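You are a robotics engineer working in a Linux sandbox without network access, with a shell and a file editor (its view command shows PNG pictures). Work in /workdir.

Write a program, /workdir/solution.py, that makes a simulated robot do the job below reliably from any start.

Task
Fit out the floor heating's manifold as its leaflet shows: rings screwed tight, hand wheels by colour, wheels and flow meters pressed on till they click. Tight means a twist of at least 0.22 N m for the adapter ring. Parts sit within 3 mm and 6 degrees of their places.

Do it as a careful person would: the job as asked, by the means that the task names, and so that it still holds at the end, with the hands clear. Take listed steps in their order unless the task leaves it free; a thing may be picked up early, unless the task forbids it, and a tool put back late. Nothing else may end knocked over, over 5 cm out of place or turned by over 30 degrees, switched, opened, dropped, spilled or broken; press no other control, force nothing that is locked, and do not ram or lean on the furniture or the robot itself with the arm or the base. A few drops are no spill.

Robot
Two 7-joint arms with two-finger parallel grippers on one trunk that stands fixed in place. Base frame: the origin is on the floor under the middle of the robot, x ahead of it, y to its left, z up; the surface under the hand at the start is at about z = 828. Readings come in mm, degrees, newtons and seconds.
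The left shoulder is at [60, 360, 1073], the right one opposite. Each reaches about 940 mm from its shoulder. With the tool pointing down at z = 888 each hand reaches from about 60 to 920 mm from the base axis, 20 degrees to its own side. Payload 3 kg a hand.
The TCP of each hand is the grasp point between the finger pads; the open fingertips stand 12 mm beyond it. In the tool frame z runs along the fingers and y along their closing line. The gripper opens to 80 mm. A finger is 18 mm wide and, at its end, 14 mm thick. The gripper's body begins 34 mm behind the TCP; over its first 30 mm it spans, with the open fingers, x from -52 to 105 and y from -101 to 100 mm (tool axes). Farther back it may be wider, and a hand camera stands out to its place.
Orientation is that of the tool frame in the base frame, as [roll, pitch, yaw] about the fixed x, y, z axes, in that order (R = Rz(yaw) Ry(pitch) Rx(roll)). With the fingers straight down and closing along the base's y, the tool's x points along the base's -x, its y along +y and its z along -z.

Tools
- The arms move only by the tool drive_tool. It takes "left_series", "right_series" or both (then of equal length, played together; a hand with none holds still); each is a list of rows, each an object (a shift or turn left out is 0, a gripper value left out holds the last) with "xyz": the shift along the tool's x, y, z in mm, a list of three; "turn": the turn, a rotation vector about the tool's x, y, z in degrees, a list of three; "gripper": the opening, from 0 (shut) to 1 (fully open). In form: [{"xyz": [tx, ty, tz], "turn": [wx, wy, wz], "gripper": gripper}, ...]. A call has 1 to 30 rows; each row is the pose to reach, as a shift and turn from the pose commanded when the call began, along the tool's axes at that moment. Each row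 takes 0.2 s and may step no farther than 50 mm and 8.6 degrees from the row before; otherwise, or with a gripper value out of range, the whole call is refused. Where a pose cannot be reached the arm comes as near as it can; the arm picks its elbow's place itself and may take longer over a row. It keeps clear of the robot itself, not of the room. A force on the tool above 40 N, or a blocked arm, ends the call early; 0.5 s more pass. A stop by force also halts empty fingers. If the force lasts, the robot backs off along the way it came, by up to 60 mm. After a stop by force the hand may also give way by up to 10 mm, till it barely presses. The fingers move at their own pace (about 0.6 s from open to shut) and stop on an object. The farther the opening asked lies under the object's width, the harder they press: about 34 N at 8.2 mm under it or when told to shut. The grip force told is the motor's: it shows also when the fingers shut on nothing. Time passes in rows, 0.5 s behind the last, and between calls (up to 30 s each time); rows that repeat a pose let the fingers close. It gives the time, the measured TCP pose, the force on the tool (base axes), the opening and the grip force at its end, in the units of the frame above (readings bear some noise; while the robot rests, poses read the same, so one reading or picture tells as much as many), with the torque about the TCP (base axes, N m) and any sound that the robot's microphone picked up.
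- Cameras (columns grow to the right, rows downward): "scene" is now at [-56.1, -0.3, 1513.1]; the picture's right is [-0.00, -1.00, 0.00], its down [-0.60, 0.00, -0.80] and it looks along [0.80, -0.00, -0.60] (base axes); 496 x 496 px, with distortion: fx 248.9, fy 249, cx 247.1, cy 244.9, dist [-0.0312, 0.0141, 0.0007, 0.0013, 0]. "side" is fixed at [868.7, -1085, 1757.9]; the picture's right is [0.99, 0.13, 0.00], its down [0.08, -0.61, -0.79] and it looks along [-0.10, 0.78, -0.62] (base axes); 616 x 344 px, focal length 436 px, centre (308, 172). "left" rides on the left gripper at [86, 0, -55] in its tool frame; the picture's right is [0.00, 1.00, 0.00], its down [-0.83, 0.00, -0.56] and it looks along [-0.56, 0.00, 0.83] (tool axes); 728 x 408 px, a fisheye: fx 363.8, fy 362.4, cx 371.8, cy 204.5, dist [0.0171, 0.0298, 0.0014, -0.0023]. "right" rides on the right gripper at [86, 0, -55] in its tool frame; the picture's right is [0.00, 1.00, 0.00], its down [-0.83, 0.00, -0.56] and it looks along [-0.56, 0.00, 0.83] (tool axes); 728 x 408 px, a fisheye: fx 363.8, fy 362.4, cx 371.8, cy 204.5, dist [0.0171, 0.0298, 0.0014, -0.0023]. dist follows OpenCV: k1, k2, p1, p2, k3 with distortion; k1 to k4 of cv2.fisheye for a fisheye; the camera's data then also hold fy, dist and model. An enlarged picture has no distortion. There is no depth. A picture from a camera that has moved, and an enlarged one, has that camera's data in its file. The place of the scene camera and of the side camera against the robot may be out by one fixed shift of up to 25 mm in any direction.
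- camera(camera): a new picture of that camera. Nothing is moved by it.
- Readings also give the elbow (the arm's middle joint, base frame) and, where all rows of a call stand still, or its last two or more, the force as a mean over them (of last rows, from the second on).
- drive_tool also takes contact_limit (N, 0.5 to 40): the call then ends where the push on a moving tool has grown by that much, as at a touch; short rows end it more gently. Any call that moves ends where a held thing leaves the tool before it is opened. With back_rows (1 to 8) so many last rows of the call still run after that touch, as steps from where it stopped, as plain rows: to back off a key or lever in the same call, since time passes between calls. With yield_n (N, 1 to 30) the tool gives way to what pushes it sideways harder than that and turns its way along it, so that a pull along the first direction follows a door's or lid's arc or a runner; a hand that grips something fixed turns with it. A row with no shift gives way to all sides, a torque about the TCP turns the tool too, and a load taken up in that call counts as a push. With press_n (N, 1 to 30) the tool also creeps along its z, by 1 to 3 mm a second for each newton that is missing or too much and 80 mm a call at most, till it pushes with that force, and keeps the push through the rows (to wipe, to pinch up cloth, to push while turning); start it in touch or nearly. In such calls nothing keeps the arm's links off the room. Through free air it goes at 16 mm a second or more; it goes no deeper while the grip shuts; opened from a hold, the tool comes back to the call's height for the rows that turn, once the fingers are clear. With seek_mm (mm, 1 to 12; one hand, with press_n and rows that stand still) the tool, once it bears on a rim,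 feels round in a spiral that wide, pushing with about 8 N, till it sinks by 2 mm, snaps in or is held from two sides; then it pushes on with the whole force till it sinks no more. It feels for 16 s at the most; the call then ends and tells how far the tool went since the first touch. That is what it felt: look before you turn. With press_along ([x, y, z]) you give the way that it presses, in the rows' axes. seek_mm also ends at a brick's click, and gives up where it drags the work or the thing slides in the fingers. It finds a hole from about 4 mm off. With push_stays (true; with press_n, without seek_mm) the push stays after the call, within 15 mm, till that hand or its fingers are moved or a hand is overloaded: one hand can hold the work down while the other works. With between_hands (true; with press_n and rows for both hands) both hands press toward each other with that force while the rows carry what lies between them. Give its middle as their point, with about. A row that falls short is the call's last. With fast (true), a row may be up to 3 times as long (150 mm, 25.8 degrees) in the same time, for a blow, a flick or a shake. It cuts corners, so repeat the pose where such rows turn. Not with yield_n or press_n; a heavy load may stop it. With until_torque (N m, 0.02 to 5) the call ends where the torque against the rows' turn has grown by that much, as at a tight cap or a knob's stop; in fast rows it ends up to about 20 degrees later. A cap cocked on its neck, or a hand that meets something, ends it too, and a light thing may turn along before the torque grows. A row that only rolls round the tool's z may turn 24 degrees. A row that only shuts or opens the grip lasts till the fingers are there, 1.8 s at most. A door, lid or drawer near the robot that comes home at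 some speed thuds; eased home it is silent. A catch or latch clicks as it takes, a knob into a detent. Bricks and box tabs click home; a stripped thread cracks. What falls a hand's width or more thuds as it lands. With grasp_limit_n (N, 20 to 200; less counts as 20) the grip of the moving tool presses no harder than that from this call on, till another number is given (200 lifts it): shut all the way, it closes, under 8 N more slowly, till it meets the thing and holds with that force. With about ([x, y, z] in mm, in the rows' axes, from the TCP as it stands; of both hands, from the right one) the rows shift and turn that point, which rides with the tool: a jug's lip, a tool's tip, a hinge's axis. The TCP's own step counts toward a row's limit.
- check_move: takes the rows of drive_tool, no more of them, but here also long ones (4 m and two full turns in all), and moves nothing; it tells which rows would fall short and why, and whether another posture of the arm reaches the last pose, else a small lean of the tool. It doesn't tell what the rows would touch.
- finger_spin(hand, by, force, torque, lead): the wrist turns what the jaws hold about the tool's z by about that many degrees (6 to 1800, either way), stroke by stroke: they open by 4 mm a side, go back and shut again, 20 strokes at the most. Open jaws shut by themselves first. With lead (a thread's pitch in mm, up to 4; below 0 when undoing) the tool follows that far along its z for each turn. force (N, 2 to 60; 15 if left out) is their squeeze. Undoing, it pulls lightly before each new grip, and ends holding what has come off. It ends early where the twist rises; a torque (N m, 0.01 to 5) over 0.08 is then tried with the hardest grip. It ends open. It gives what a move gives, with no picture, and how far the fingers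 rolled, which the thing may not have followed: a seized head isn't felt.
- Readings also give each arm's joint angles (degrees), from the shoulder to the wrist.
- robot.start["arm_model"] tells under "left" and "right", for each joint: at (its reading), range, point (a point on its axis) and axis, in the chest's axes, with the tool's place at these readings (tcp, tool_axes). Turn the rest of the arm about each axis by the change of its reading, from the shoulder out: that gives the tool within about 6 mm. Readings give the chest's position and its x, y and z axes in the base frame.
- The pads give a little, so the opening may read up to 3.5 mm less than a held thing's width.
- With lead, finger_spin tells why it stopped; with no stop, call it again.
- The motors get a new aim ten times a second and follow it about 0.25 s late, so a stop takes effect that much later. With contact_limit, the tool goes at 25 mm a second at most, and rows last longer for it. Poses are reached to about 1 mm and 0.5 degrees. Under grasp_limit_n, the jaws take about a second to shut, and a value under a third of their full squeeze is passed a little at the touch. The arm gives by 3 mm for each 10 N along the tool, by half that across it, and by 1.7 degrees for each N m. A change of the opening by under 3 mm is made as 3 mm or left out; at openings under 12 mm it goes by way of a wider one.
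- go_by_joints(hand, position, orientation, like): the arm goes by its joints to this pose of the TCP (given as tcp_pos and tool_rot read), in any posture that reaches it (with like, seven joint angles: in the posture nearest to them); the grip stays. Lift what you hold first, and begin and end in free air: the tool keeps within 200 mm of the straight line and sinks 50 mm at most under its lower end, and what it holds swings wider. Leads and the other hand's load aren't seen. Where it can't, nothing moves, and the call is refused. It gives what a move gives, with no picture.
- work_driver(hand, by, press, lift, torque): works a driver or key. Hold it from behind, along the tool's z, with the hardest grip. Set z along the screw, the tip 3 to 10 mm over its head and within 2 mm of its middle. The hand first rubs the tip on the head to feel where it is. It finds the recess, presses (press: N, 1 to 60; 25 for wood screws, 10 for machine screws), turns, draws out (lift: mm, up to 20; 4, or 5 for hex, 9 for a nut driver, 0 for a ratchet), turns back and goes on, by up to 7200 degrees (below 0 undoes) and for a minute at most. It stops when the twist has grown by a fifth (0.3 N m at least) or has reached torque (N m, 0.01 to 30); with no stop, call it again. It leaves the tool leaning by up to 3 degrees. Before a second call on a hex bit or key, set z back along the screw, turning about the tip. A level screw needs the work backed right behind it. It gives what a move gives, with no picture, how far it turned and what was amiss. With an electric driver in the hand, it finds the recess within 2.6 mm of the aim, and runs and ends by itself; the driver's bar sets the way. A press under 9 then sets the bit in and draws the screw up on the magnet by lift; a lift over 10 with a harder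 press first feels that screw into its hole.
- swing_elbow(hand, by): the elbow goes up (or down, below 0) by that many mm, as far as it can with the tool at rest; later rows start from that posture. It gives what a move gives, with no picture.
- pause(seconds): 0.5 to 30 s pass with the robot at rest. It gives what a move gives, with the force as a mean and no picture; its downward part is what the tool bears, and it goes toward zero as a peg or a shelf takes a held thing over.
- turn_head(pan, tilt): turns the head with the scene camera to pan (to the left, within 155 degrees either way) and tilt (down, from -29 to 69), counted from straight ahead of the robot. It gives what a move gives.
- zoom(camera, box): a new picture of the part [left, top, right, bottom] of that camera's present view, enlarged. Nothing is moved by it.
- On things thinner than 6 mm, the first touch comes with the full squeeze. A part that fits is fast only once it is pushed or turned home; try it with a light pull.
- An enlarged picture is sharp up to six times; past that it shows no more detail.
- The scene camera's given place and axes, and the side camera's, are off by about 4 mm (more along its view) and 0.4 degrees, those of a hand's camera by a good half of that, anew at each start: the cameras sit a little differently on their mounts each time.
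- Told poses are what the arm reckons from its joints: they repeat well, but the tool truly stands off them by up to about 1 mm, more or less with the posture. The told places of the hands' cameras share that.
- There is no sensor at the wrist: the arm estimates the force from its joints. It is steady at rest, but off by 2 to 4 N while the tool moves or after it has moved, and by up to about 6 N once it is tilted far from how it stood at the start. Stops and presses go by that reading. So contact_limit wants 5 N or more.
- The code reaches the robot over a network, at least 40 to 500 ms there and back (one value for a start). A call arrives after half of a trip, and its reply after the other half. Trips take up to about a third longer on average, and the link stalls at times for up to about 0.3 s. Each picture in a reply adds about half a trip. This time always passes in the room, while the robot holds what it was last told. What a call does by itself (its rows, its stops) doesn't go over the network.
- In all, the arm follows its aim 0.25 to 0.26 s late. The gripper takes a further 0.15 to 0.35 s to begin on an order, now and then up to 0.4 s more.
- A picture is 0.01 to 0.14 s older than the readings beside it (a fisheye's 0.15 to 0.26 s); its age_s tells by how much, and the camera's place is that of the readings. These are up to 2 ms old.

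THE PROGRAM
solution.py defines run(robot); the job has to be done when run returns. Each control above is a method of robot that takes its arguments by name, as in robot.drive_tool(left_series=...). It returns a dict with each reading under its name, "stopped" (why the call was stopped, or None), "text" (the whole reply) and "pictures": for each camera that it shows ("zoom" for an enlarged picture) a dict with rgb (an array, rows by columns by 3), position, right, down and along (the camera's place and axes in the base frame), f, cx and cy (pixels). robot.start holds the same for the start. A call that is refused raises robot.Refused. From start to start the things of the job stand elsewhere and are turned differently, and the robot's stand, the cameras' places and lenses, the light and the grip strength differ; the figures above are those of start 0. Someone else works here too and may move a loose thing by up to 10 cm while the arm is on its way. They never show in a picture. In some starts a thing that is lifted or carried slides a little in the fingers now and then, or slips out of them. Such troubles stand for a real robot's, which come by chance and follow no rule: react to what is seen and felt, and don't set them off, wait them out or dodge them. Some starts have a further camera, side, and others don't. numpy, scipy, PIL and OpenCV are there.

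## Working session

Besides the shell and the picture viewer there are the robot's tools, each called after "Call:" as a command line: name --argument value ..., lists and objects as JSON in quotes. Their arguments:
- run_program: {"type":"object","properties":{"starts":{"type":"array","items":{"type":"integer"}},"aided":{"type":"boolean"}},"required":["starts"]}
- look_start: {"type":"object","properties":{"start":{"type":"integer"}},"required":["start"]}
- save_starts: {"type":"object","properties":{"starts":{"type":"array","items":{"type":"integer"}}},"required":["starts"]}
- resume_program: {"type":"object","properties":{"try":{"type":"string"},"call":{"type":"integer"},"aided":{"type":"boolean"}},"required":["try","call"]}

Start 0 reads:
clock: 0.0
left_tcp_pos: [647.0, 142.7, 1195.4]
left_tool_rot: [-180.0, 0.0, 179.9]
left_force: [0.0, 0.0, 0.0]
left_moment: [0.0, 0.0, 0.0]
left_width: 80.0
left_grip_force: 0.0
left_joint angles: [17.0, 12.1, 3.9, 84.5, -0.9, 83.5, 20.8]
left_elbow: [199.0, 312.1, 1364.9]
right_tcp_pos: [559.4, -338.9, 1164.9]
right_tool_rot: [-180.0, 0.0, 180.0]
right_force: [0.0, 0.0, 0.0]
right_moment: [0.0, 0.0, 0.0]
right_width: 80.0
right_grip_force: 0.0
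right_joint angles: [3.4, -11.1, -0.9, 117.2, -0.2, 74.0, 2.6]
right_elbow: [80.0, -360.1, 1399.0]
chest position: [0.2, 0.1, 1072.9]
chest axes: [[1.0, 0.0, 0.0], [0.0, 1.0, 0.0], [0.0, 0.0, 1.0]]
head pan, tilt: [-0.1, 37.0]
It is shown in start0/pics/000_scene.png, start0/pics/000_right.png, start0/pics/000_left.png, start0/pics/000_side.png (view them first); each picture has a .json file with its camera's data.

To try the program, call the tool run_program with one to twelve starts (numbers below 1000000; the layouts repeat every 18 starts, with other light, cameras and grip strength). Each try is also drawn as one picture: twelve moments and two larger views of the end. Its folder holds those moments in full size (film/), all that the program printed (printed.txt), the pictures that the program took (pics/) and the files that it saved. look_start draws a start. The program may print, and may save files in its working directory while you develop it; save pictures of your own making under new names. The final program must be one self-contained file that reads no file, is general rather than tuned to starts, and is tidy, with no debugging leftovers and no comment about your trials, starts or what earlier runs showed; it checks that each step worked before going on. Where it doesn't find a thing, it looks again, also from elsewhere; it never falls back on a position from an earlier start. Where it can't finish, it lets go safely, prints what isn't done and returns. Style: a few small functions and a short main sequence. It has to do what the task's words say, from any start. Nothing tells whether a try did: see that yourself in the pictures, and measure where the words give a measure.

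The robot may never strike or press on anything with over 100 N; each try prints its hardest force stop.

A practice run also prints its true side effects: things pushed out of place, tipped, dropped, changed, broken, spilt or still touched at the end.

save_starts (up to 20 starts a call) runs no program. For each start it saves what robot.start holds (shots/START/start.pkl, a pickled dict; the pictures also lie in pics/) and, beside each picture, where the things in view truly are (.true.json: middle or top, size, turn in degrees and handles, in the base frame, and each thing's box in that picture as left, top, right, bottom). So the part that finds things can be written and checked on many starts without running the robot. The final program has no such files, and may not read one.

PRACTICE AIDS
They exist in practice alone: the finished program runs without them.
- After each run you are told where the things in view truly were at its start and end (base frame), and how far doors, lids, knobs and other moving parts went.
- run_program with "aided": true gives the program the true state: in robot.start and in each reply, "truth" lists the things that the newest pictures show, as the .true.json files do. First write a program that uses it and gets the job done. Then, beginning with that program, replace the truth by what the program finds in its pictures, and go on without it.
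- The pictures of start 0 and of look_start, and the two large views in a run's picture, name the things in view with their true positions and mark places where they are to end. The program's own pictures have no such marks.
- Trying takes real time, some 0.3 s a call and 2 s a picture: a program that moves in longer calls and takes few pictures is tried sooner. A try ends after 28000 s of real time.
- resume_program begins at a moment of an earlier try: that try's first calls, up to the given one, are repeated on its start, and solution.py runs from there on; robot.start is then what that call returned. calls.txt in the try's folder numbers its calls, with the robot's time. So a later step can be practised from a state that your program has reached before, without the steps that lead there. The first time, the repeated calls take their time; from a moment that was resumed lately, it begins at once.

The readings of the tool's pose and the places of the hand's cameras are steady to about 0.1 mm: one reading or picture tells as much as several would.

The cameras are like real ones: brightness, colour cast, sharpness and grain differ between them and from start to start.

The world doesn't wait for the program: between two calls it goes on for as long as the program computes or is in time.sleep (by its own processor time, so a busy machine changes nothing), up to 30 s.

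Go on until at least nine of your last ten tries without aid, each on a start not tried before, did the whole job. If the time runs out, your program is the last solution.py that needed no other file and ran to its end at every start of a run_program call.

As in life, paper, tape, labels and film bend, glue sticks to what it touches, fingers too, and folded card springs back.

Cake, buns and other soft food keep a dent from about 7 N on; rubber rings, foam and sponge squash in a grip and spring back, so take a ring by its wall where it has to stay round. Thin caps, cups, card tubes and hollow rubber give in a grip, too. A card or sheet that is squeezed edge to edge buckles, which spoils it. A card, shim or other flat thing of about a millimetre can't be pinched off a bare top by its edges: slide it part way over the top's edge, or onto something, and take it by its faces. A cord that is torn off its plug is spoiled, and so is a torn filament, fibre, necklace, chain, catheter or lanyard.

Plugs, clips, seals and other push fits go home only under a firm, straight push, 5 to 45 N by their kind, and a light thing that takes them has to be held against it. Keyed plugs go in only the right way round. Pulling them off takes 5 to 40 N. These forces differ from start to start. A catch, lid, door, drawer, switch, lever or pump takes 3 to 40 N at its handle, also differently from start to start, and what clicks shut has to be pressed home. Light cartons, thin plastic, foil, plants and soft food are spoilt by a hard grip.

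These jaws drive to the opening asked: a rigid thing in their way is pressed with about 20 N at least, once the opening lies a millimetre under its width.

```bash
cd /workdir; ls -laR . | head -50; cat start0/pics/*.json; nproc; free -g; python3 -V
```

```text
.:
total 16
drwxr-xr-x  4 agent agent 4096 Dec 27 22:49 .
drwxr-xr-x 22 root  root  4096 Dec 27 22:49 ..
drwxr-xr-x  2 agent agent 4096 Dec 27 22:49 pics
drwxr-xr-x  3 agent agent 4096 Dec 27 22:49 start0

./pics:
total 8
drwxr-xr-x 2 agent agent 4096 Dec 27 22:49 .
drwxr-xr-x 4 agent agent 4096 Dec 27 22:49 ..

./start0:
total 12
drwxr-xr-x 3 agent agent 4096 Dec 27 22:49 .
drwxr-xr-x 4 agent agent 4096 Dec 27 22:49 ..
drwxr-xr-x 2 agent agent 4096 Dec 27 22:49 pics

./start0/pics:
total 1636
drwxr-xr-x 2 agent agent   4096 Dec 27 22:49 .
drwxr-xr-x 3 agent agent   4096 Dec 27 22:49 ..
-rw-r--r-- 1 agent agent    268 Jan  1  1970 000_left.json
-rw-r--r-- 1 agent agent 438652 Jan  1  1970 000_left.png
-rw-r--r-- 1 agent agent    266 Jan  1  1970 000_right.json
-rw-r--r-- 1 agent agent 468766 Jan  1  1970 000_right.png
-rw-r--r-- 1 agent agent    271 Jan  1  1970 000_scene.json
-rw-r--r-- 1 agent agent 352225 Jan  1  1970 000_scene.png
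-rw-r--r-- 1 agent agent    196 Jan  1  1970 000_side.json
-rw-r--r-- 1 agent agent 381199 Jan  1  1970 000_side.png
{"position": [561.7, 142.8, 1250.3], "right": [0.001, 1.0, 0.0004], "down": [0.8269, -0.001, 0.5622], "along": [0.5622, -0.0003, -0.8269], "f": 363.8, "cx": 371.8, "cy": 204.5, "fy": 362.4, "dist": [0.0171, 0.0298, 0.0014, -0.0023], "model": "fisheye", "age_s": 0.222}{"position": [473.7, -338.5, 1220.0], "right": [-0.0005, 1.0, -0.0003], "down": [0.8271, 0.0005, 0.562], "along": [0.562, -0.0, -0.8271], "f": 363.8, "cx": 371.8, "cy": 204.5, "fy": 362.4, "dist": [0.0171, 0.0298, 0.0014, -0.0023], "model": "fisheye", "age_s": 0.22}{"position": [-56.1, -0.3, 1513.1], "right": [-0.0026, -1.0, 0.0], "down": [-0.6018, 0.0016, -0.7987], "along": [0.7987, -0.0021, -0.6018], "f": 248.9, "cx": 247.1, "cy": 244.9, "fy": 249.0, "dist": [-0.0312, 0.0141, 0.0007, 0.0013, 0], "model": "radial", "age_s": 0.084}{"position": [868.7, -1085.0, 1757.9], "right": [0.9912, 0.1326, 0.0], "down": [0.0819, -0.6125, -0.7862], "along": [-0.1043, 0.7793, -0.6179], "f": 435.9, "cx": 308.0, "cy": 172.0, "age_s": 0.08}2
               total        used        free      shared  buff/cache   available
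Mem:               3           0           3           0           0           3
Swap:              0           0           0
Python 3.13.15
```

View /workdir/start0/pics/000_scene.png

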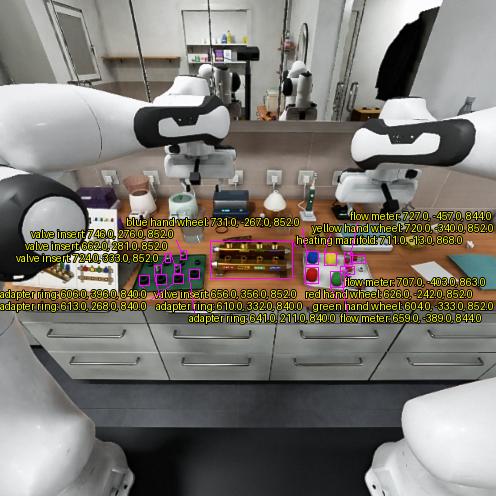

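View /workdir/start0/pics/000_right.png

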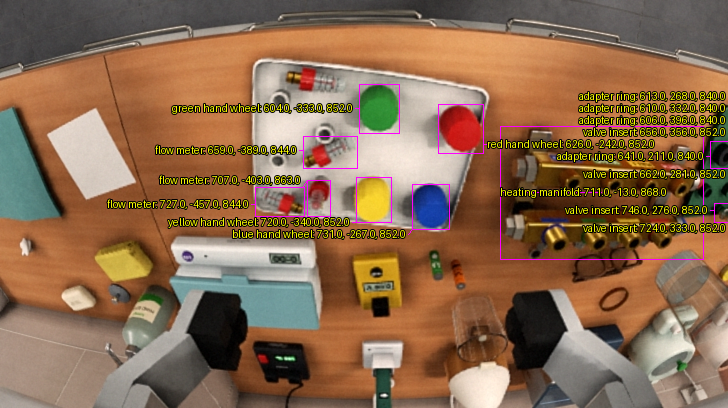

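View /workdir/start0/pics/000_left.png

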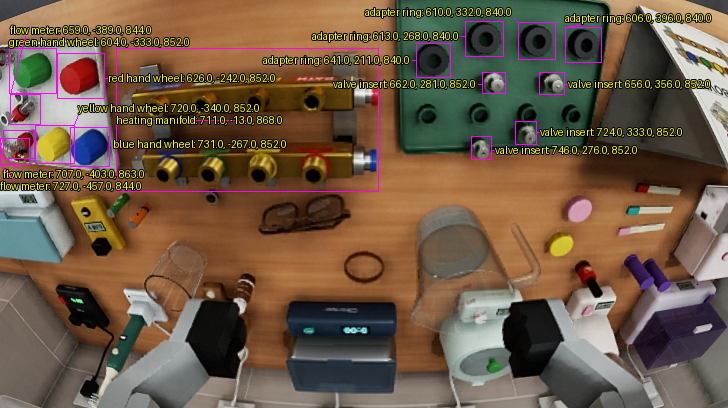

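View /workdir/start0/pics/000_side.png

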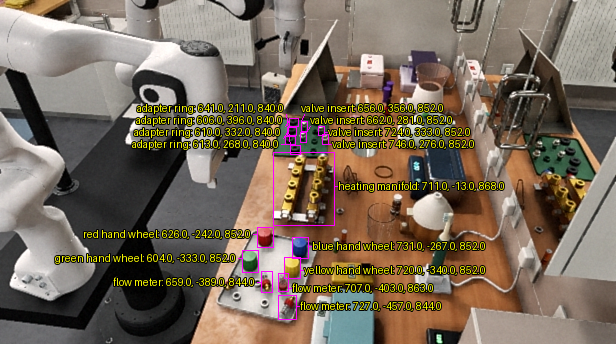

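Call:
save_starts --starts '[0,1,2,3,4,5,6,7,8,9,10,11,12,13,14,15,16,17]'

```text
shots/0: start.pkl, pics/000_scene.true.json, pics/000_right.true.json, pics/000_left.true.json, pics/000_side.true.json
shots/1: start.pkl, pics/000_scene.true.json, pics/000_right.true.json, pics/000_left.true.json, pics/000_side.true.json
shots/2: start.pkl, pics/000_scene.true.json, pics/000_right.true.json, pics/000_left.true.json, pics/000_side.true.json
shots/3: start.pkl, pics/000_scene.true.json, pics/000_right.true.json, pics/000_left.true.json, pics/000_side.true.json
shots/4: start.pkl, pics/000_scene.true.json, pics/000_right.true.json, pics/000_left.true.json, pics/000_side.true.json
shots/5: start.pkl, pics/000_scene.true.json, pics/000_right.true.json, pics/000_left.true.json, pics/000_side.true.json
shots/6: start.pkl, pics/000_scene.true.json, pics/000_right.true.json, pics/000_left.true.json, pics/000_side.true.json
shots/7: start.pkl, pics/000_scene.true.json, pics/000_right.true.json, pics/000_left.true.json, pics/000_side.true.json
shots/8: start.pkl, pics/000_scene.true.json, pics/000_right.true.json, pics/000_left.true.json, pics/000_side.true.json
shots/9: start.pkl, pics/000_scene.true.json, pics/000_right.true.json, pics/000_left.true.json, pics/000_side.true.json
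shots/10: start.pkl, pics/000_scene.true.json, pics/000_right.true.json, pics/000_left.true.json, pics/000_side.true.json
shots/11: start.pkl, pics/000_scene.true.json, pics/000_right.true.json, pics/000_left.true.json, pics/000_side.true.json
shots/12: start.pkl, pics/000_scene.true.json, pics/000_right.true.json, pics/000_left.true.json, pics/000_side.true.json
shots/13: start.pkl, pics/000_scene.true.json, pics/000_right.true.json, pics/000_left.true.json, pics/000_side.true.json
shots/14: start.pkl, pics/000_scene.true.json, pics/000_right.true.json, pics/000_left.true.json, pics/000_side.true.json
shots/15: start.pkl, pics/000_scene.true.json, pics/000_right.true.json, pics/000_left.true.json, pics/000_side.true.json
shots/16: start.pkl, pics/000_scene.true.json, pics/000_right.true.json, pics/000_left.true.json, pics/000_side.true.json
shots/17: start.pkl, pics/000_scene.true.json, pics/000_right.true.json, pics/000_left.true.json, pics/000_side.true.json
```

```bash
cd /workdir; ls shots/0/pics; cat shots/0/pics/000_scene.true.json; echo; cat shots/0/pics/000_left.true.json; python3 -c "
import pickle
d=pickle.load(open('shots/0/start.pkl','rb'))
for k,v in d.items():
    if k!='pictures': print(k, v)
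for k,v in d['pictures'].items(): print(k, {a:b for a,b in v.items() if a!='rgb'})
"
```

```text
000_left.json
000_left.png
000_left.true.json
000_right.json
000_right.png
000_right.true.json
000_scene.json
000_scene.png
000_scene.true.json
000_side.json
000_side.png
000_side.true.json
{"time_s": 0.0, "things": [{"name": "heating manifold", "centre": [711.0, -13.0, 868.0], "size": [316.0, 156.0, 80.0], "yaw": -91.0, "tilt": 0, "foot_top_z": [828.0, 908.0], "box": [210, 241, 292, 278]}, {"name": "valve insert", "centre": [662.0, 281.0, 852.0], "size": [24.0, 24.0, 41.0], "yaw": 93.0, "tilt": 0, "foot_top_z": [832.0, 873.0], "box": [174, 264, 180, 273]}, {"name": "valve insert", "centre": [724.0, 333.0, 852.0], "size": [24.0, 24.0, 41.0], "yaw": -8.0, "tilt": 0, "foot_top_z": [832.0, 873.0], "box": [165, 253, 170, 262]}, {"name": "valve insert", "centre": [746.0, 276.0, 852.0], "size": [24.0, 24.0, 41.0], "yaw": 138.0, "tilt": 0, "foot_top_z": [832.0, 873.0], "box": [180, 250, 186, 259]}, {"name": "valve insert", "centre": [656.0, 356.0, 852.0], "size": [24.0, 24.0, 41.0], "yaw": 167.0, "tilt": 0, "foot_top_z": [832.0, 873.0], "box": [154, 265, 161, 274]}, {"name": "adapter ring", "centre": [606.0, 396.0, 840.0], "size": [35.0, 35.0, 16.0], "yaw": -87.0, "tilt": 0, "foot_top_z": [832.0, 848.0], "box": [139, 275, 149, 285]}, {"name": "red hand wheel", "centre": [626.0, -242.0, 852.0], "size": [43.0, 43.0, 40.0], "yaw": 3.0, "tilt": 0, "foot_top_z": [832.0, 872.0], "box": [305, 267, 318, 283]}, {"name": "flow meter", "centre": [707.0, -403.0, 863.0], "size": [25.0, 25.0, 63.0], "yaw": -98.0, "tilt": 0, "foot_top_z": [832.0, 895.0], "box": [344, 252, 352, 264]}, {"name": "adapter ring", "centre": [610.0, 332.0, 840.0], "size": [35.0, 35.0, 16.0], "yaw": -87.0, "tilt": 0, "foot_top_z":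 [832.0, 848.0], "box": [156, 274, 166, 284]}, {"name": "yellow hand wheel", "centre": [720.0, -340.0, 852.0], "size": [43.0, 43.0, 40.0], "yaw": -98.0, "tilt": 0, "foot_top_z": [832.0, 872.0], "box": [324, 252, 336, 265]}, {"name": "flow meter", "centre": [727.0, -457.0, 844.0], "size": [25.0, 25.0, 63.0], "yaw": -114.0, "tilt": 96, "foot_top_z": [828.0, 860.0], "box": [350, 255, 365, 263]}, {"name": "adapter ring", "centre": [613.0, 268.0, 840.0], "size": [35.0, 35.0, 16.0], "yaw": -87.0, "tilt": 0, "foot_top_z": [832.0, 848.0], "box": [173, 274, 183, 283]}, {"name": "green hand wheel", "centre": [604.0, -333.0, 852.0], "size": [43.0, 43.0, 40.0], "yaw": -81.0, "tilt": 0, "foot_top_z": [832.0, 872.0], "box": [330, 271, 344, 287]}, {"name": "flow meter", "centre": [659.0, -389.0, 844.0], "size": [25.0, 25.0, 63.0], "yaw": 113.0, "tilt": 98, "foot_top_z": [827.0, 861.0], "box": [340, 266, 354, 274]}, {"name": "adapter ring", "centre": [641.0, 211.0, 840.0], "size": [35.0, 35.0, 16.0], "yaw": -2.0, "tilt": 0, "foot_top_z": [832.0, 848.0], "box": [189, 269, 199, 278]}, {"name": "blue hand wheel", "centre": [731.0, -267.0, 852.0], "size": [43.0, 43.0, 40.0], "yaw": -98.0, "tilt": 0, "foot_top_z": [832.0, 872.0], "box": [306, 251, 318, 264]}]}
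{"time_s": 0.0, "things": [{"name": "heating manifold", "centre": [711.0, -13.0, 868.0], "size": [316.0, 156.0, 80.0], "yaw": -91.0, "tilt": 0, "foot_top_z": [828.0, 908.0], "box": [116, 48, 378, 191]}, {"name": "valve insert", "centre": [662.0, 281.0, 852.0], "size": [24.0, 24.0, 41.0], "yaw": 93.0, "tilt": 0, "foot_top_z": [832.0, 873.0], "box": [482, 72, 505, 93]}, {"name": "valve insert", "centre": [724.0, 333.0, 852.0], "size": [24.0, 24.0, 41.0], "yaw": -8.0, "tilt": 0, "foot_top_z": [832.0, 873.0], "box": [515, 121, 536, 144]}, {"name": "valve insert", "centre": [746.0, 276.0, 852.0], "size": [24.0, 24.0, 41.0], "yaw": 138.0, "tilt": 0, "foot_top_z": [832.0, 873.0], "box": [471, 136, 491, 159]}, {"name": "valve insert", "centre": [656.0, 356.0, 852.0], "size": [24.0, 24.0, 41.0], "yaw": 167.0, "tilt": 0, "foot_top_z": [832.0, 873.0], "box": [539, 72, 564, 94]}, {"name": "adapter ring", "centre": [606.0, 396.0, 840.0], "size": [35.0, 35.0, 16.0], "yaw": -87.0, "tilt": 0, "foot_top_z": [832.0, 848.0], "box": [565, 27, 601, 62]}, {"name": "red hand wheel", "centre": [626.0, -242.0, 852.0], "size": [43.0, 43.0, 40.0], "yaw": 3.0, "tilt": 0, "foot_top_z": [832.0, 872.0], "box": [57, 53, 104, 98]}, {"name": "flow meter", "centre": [707.0, -403.0, 863.0], "size": [25.0, 25.0, 63.0], "yaw": -98.0, "tilt": 0, "foot_top_z": [832.0, 895.0], "box": [3, 130, 34, 158]}, {"name": "adapter ring", "centre": [610.0, 332.0, 840.0], "size": [35.0, 35.0, 16.0], "yaw": -87.0, "tilt": 0, "foot_top_z": [832.0, 848.0], "box": [518, 22, 555, 59]}, {"name": "yellow hand wheel", "centre": [720.0, -340.0, 852.0], "size": [43.0, 43.0, 40.0], "yaw": -98.0, "tilt": 0, "foot_top_z": [832.0, 872.0], "box": [35, 125, 74, 163]}, {"name": "flow meter", "centre": [727.0, -457.0, 844.0], "size": [25.0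, 25.0, 63.0], "yaw": -114.0, "tilt": 96, "foot_top_z": [828.0, 860.0], "box": [0, 138, 29, 164]}, {"name": "adapter ring", "centre": [613.0, 268.0, 840.0], "size": [35.0, 35.0, 16.0], "yaw": -87.0, "tilt": 0, "foot_top_z": [832.0, 848.0], "box": [465, 21, 503, 56]}, {"name": "green hand wheel", "centre": [604.0, -333.0, 852.0], "size": [43.0, 43.0, 40.0], "yaw": -81.0, "tilt": 0, "foot_top_z": [832.0, 872.0], "box": [9, 48, 56, 93]}, {"name": "flow meter", "centre": [659.0, -389.0, 844.0], "size": [25.0, 25.0, 63.0], "yaw": 113.0, "tilt": 98, "foot_top_z": [827.0, 861.0], "box": [10, 94, 40, 124]}, {"name": "adapter ring", "centre": [641.0, 211.0, 840.0], "size": [35.0, 35.0, 16.0], "yaw": -2.0, "tilt": 0, "foot_top_z": [832.0, 848.0], "box": [416, 43, 450, 77]}, {"name": "blue hand wheel", "centre": [731.0, -267.0, 852.0], "size": [43.0, 43.0, 40.0], "yaw": -98.0, "tilt": 0, "foot_top_z": [832.0, 872.0], "box": [70, 127, 109, 166]}]}stopped None
text clock: 0.0
left_tcp_pos: [647.0, 142.7, 1195.4]
left_tool_rot: [-180.0, 0.0, 179.9]
left_force: [0.0, 0.0, 0.0]
left_moment: [0.0, 0.0, 0.0]
left_width: 80.0
left_grip_force: 0.0
left_joint angles: [17.0, 12.1, 3.9, 84.5, -0.9, 83.5, 20.8]
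left_elbow: [199.0, 312.1, 1364.9]
right_tcp_pos: [559.4, -338.9, 1164.9]
right_tool_rot: [-180.0, 0.0, 180.0]
right_force: [0.0, 0.0, 0.0]
right_moment: [0.0, 0.0, 0.0]
right_width: 80.0
right_grip_force: 0.0
right_joint angles: [3.4, -11.1, -0.9, 117.2, -0.2, 74.0, 2.6]
right_elbow: [80.0, -360.1, 1399.0]
chest position: [0.2, 0.1, 1072.9]
chest axes: [[1.0, 0.0, 0.0], [0.0, 1.0, 0.0], [0.0, 0.0, 1.0]]
head pan, tilt: [-0.1, 37.0]
clock 0.0
left_tcp_pos [647.0, 142.7, 1195.4]
left_tool_rot [-180.0, 0.0, 179.9]
left_force [0.0, 0.0, 0.0]
left_moment [0.0, 0.0, 0.0]
left_width 80.0
left_grip_force 0.0
left_joint angles [17.0, 12.1, 3.9, 84.5, -0.9, 83.5, 20.8]
left_elbow [199.0, 312.1, 1364.9]
right_tcp_pos [559.4, -338.9, 1164.9]
right_tool_rot [-180.0, 0.0, 180.0]
right_force [0.0, 0.0, 0.0]
right_moment [0.0, 0.0, 0.0]
right_width 80.0
right_grip_force 0.0
right_joint angles [3.4, -11.1, -0.9, 117.2, -0.2, 74.0, 2.6]
right_elbow [80.0, -360.1, 1399.0]
chest position [0.2, 0.1, 1072.9]
chest axes [[1.0, 0.0, 0.0], [0.0, 1.0, 0.0], [0.0, 0.0, 1.0]]
head pan, tilt [-0.1, 37.0]
arm_model {'left': {'at': [16.95, 12.14, 3.87, 84.46, -0.85, 83.45, 20.77], 'range': [[-164.0, 164.0], [-99.0, 99.0], [-164.0, 164.0], [6.0, 174.0], [-164.0, 164.0], [-33.0, 179.0], [-209.0, 119.0]], 'point': [[60.0, 360.0, 0.0], [60.0, 360.0, 0.0], [123.6, 340.6, 308.9], [198.9, 311.8, 291.6], [564.7, 173.9, 329.6], [564.7, 173.9, 329.6], [646.9, 142.7, 222.6]], 'axis': [[0.0, 0.0, -1.0], [0.2916, 0.9565, 0.0], [-0.2011, 0.0613, -0.9776], [0.3541, 0.9351, -0.0142], [-0.9285, 0.3533, 0.1145], [0.3557, 0.9346, 0.0006], [0.0002, -0.0007, 1.0]], 'slides': [False, False, False, False, False, False, False], 'tcp': [646.9, 142.7, 122.6], 'tool_axes': [[-1.0, 0.0011, 0.0002], [0.0011, 1.0, 0.0007], [-0.0002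, 0.0007, -1.0]]}, 'right': {'at': [3.38, -11.11, -0.88, 117.16, -0.2, 73.98, 2.56], 'range': [[-164.0, 164.0], [-99.0, 99.0], [-164.0, 164.0], [6.0, 174.0], [-164.0, 164.0], [-33.0, 179.0], [-209.0, 119.0]], 'point': [[60.0, -360.0, 0.0], [60.0, -360.0, 0.0], [-0.8, -363.6, 310.1], [80.1, -360.1, 326.0], [471.6, -342.8, 299.1], [471.6, -342.8, 299.1], [559.4, -338.9, 192.0]], 'axis': [[0.0, 0.0, 1.0], [-0.059, 0.9983, 0.0], [-0.1924, -0.0114, 0.9813], [-0.044, 0.999, 0.003], [0.96, 0.0431, -0.2765], [-0.045, 0.999, -0.0004], [-0.0005, -0.0004, -1.0]], 'slides': [False, False, False, False, False, False, False], 'tcp': [559.4, -338.9, 92.0], 'tool_axes': [[-1.0, -0.0004, 0.0005], [-0.0004, 1.0, -0.0004], [-0.0005, -0.0004, -1.0]]}}
scene {'position': array([-5.6100e+01, -3.0000e-01,  1.5131e+03]), 'right': array([-0.0026, -1.    ,  0.    ]), 'down': array([-0.6018,  0.0016, -0.7987]), 'along': array([ 0.7987, -0.0021, -0.6018]), 'f': 248.9, 'cx': 247.1, 'cy': 244.9, 'fy': 249.0, 'dist': array([-0.0312,  0.0141,  0.0007,  0.0013,  0.    ]), 'model': 'radial', 'age_s': 0.084}
right {'position': array([ 473.7, -338.5, 1220. ]), 'right': array([-5.e-04,  1.e+00, -3.e-04]), 'down': array([8.271e-01, 5.000e-04, 5.620e-01]), 'along': array([ 0.562 , -0.    , -0.8271]), 'f': 363.8, 'cx': 371.8, 'cy': 204.5, 'fy': 362.4, 'dist': array([ 0.0171,  0.0298,  0.0014, -0.0023]), 'model': 'fisheye', 'age_s': 0.22}
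left {'position': array([ 561.7,  142.8, 1250.3]), 'right': array([1.e-03, 1.e+00, 4.e-04]), 'down': array([ 0.8269, -0.001 ,  0.5622]), 'along': array([ 5.622e-01, -3.000e-04, -8.269e-01]), 'f': 363.8, 'cx': 371.8, 'cy': 204.5, 'fy': 362.4, 'dist': array([ 0.0171,  0.0298,  0.0014, -0.0023]), 'model': 'fisheye', 'age_s': 0.222}
side {'position': array([  868.7, -1085. ,  1757.9]), 'right': array([0.9912, 0.1326, 0.    ]), 'down': array([ 0.0819, -0.6125, -0.7862]), 'along': array([-0.1043,  0.7793, -0.6179]), 'f': 435.9, 'cx': 308.0, 'cy': 172.0, 'age_s': 0.08}
```

```bash
cd /workdir; python3 -c "
from PIL import Image
import numpy as np
ims=[Image.open(f'shots/{i}/pics/000_scene.png').convert('RGB') for i in range(18)]
print([i.size for i in ims])
for k in range(2):
    W=Image.new('RGB',(3*500,3*500))
    for j in range(9):
        W.paste(ims[k*9+j].resize((496,496)),((j%3)*500,(j//3)*500))
    W.save(f'pics/m{k}.png')
"
```

```text
[(496, 496), (496, 496), (496, 496), (496, 496), (496, 496), (496, 496), (496, 496), (496, 496), (496, 496), (496, 496), (496, 496), (496, 496), (496, 496), (496, 496), (496, 496), (496, 496), (496, 496), (496, 496)]
```

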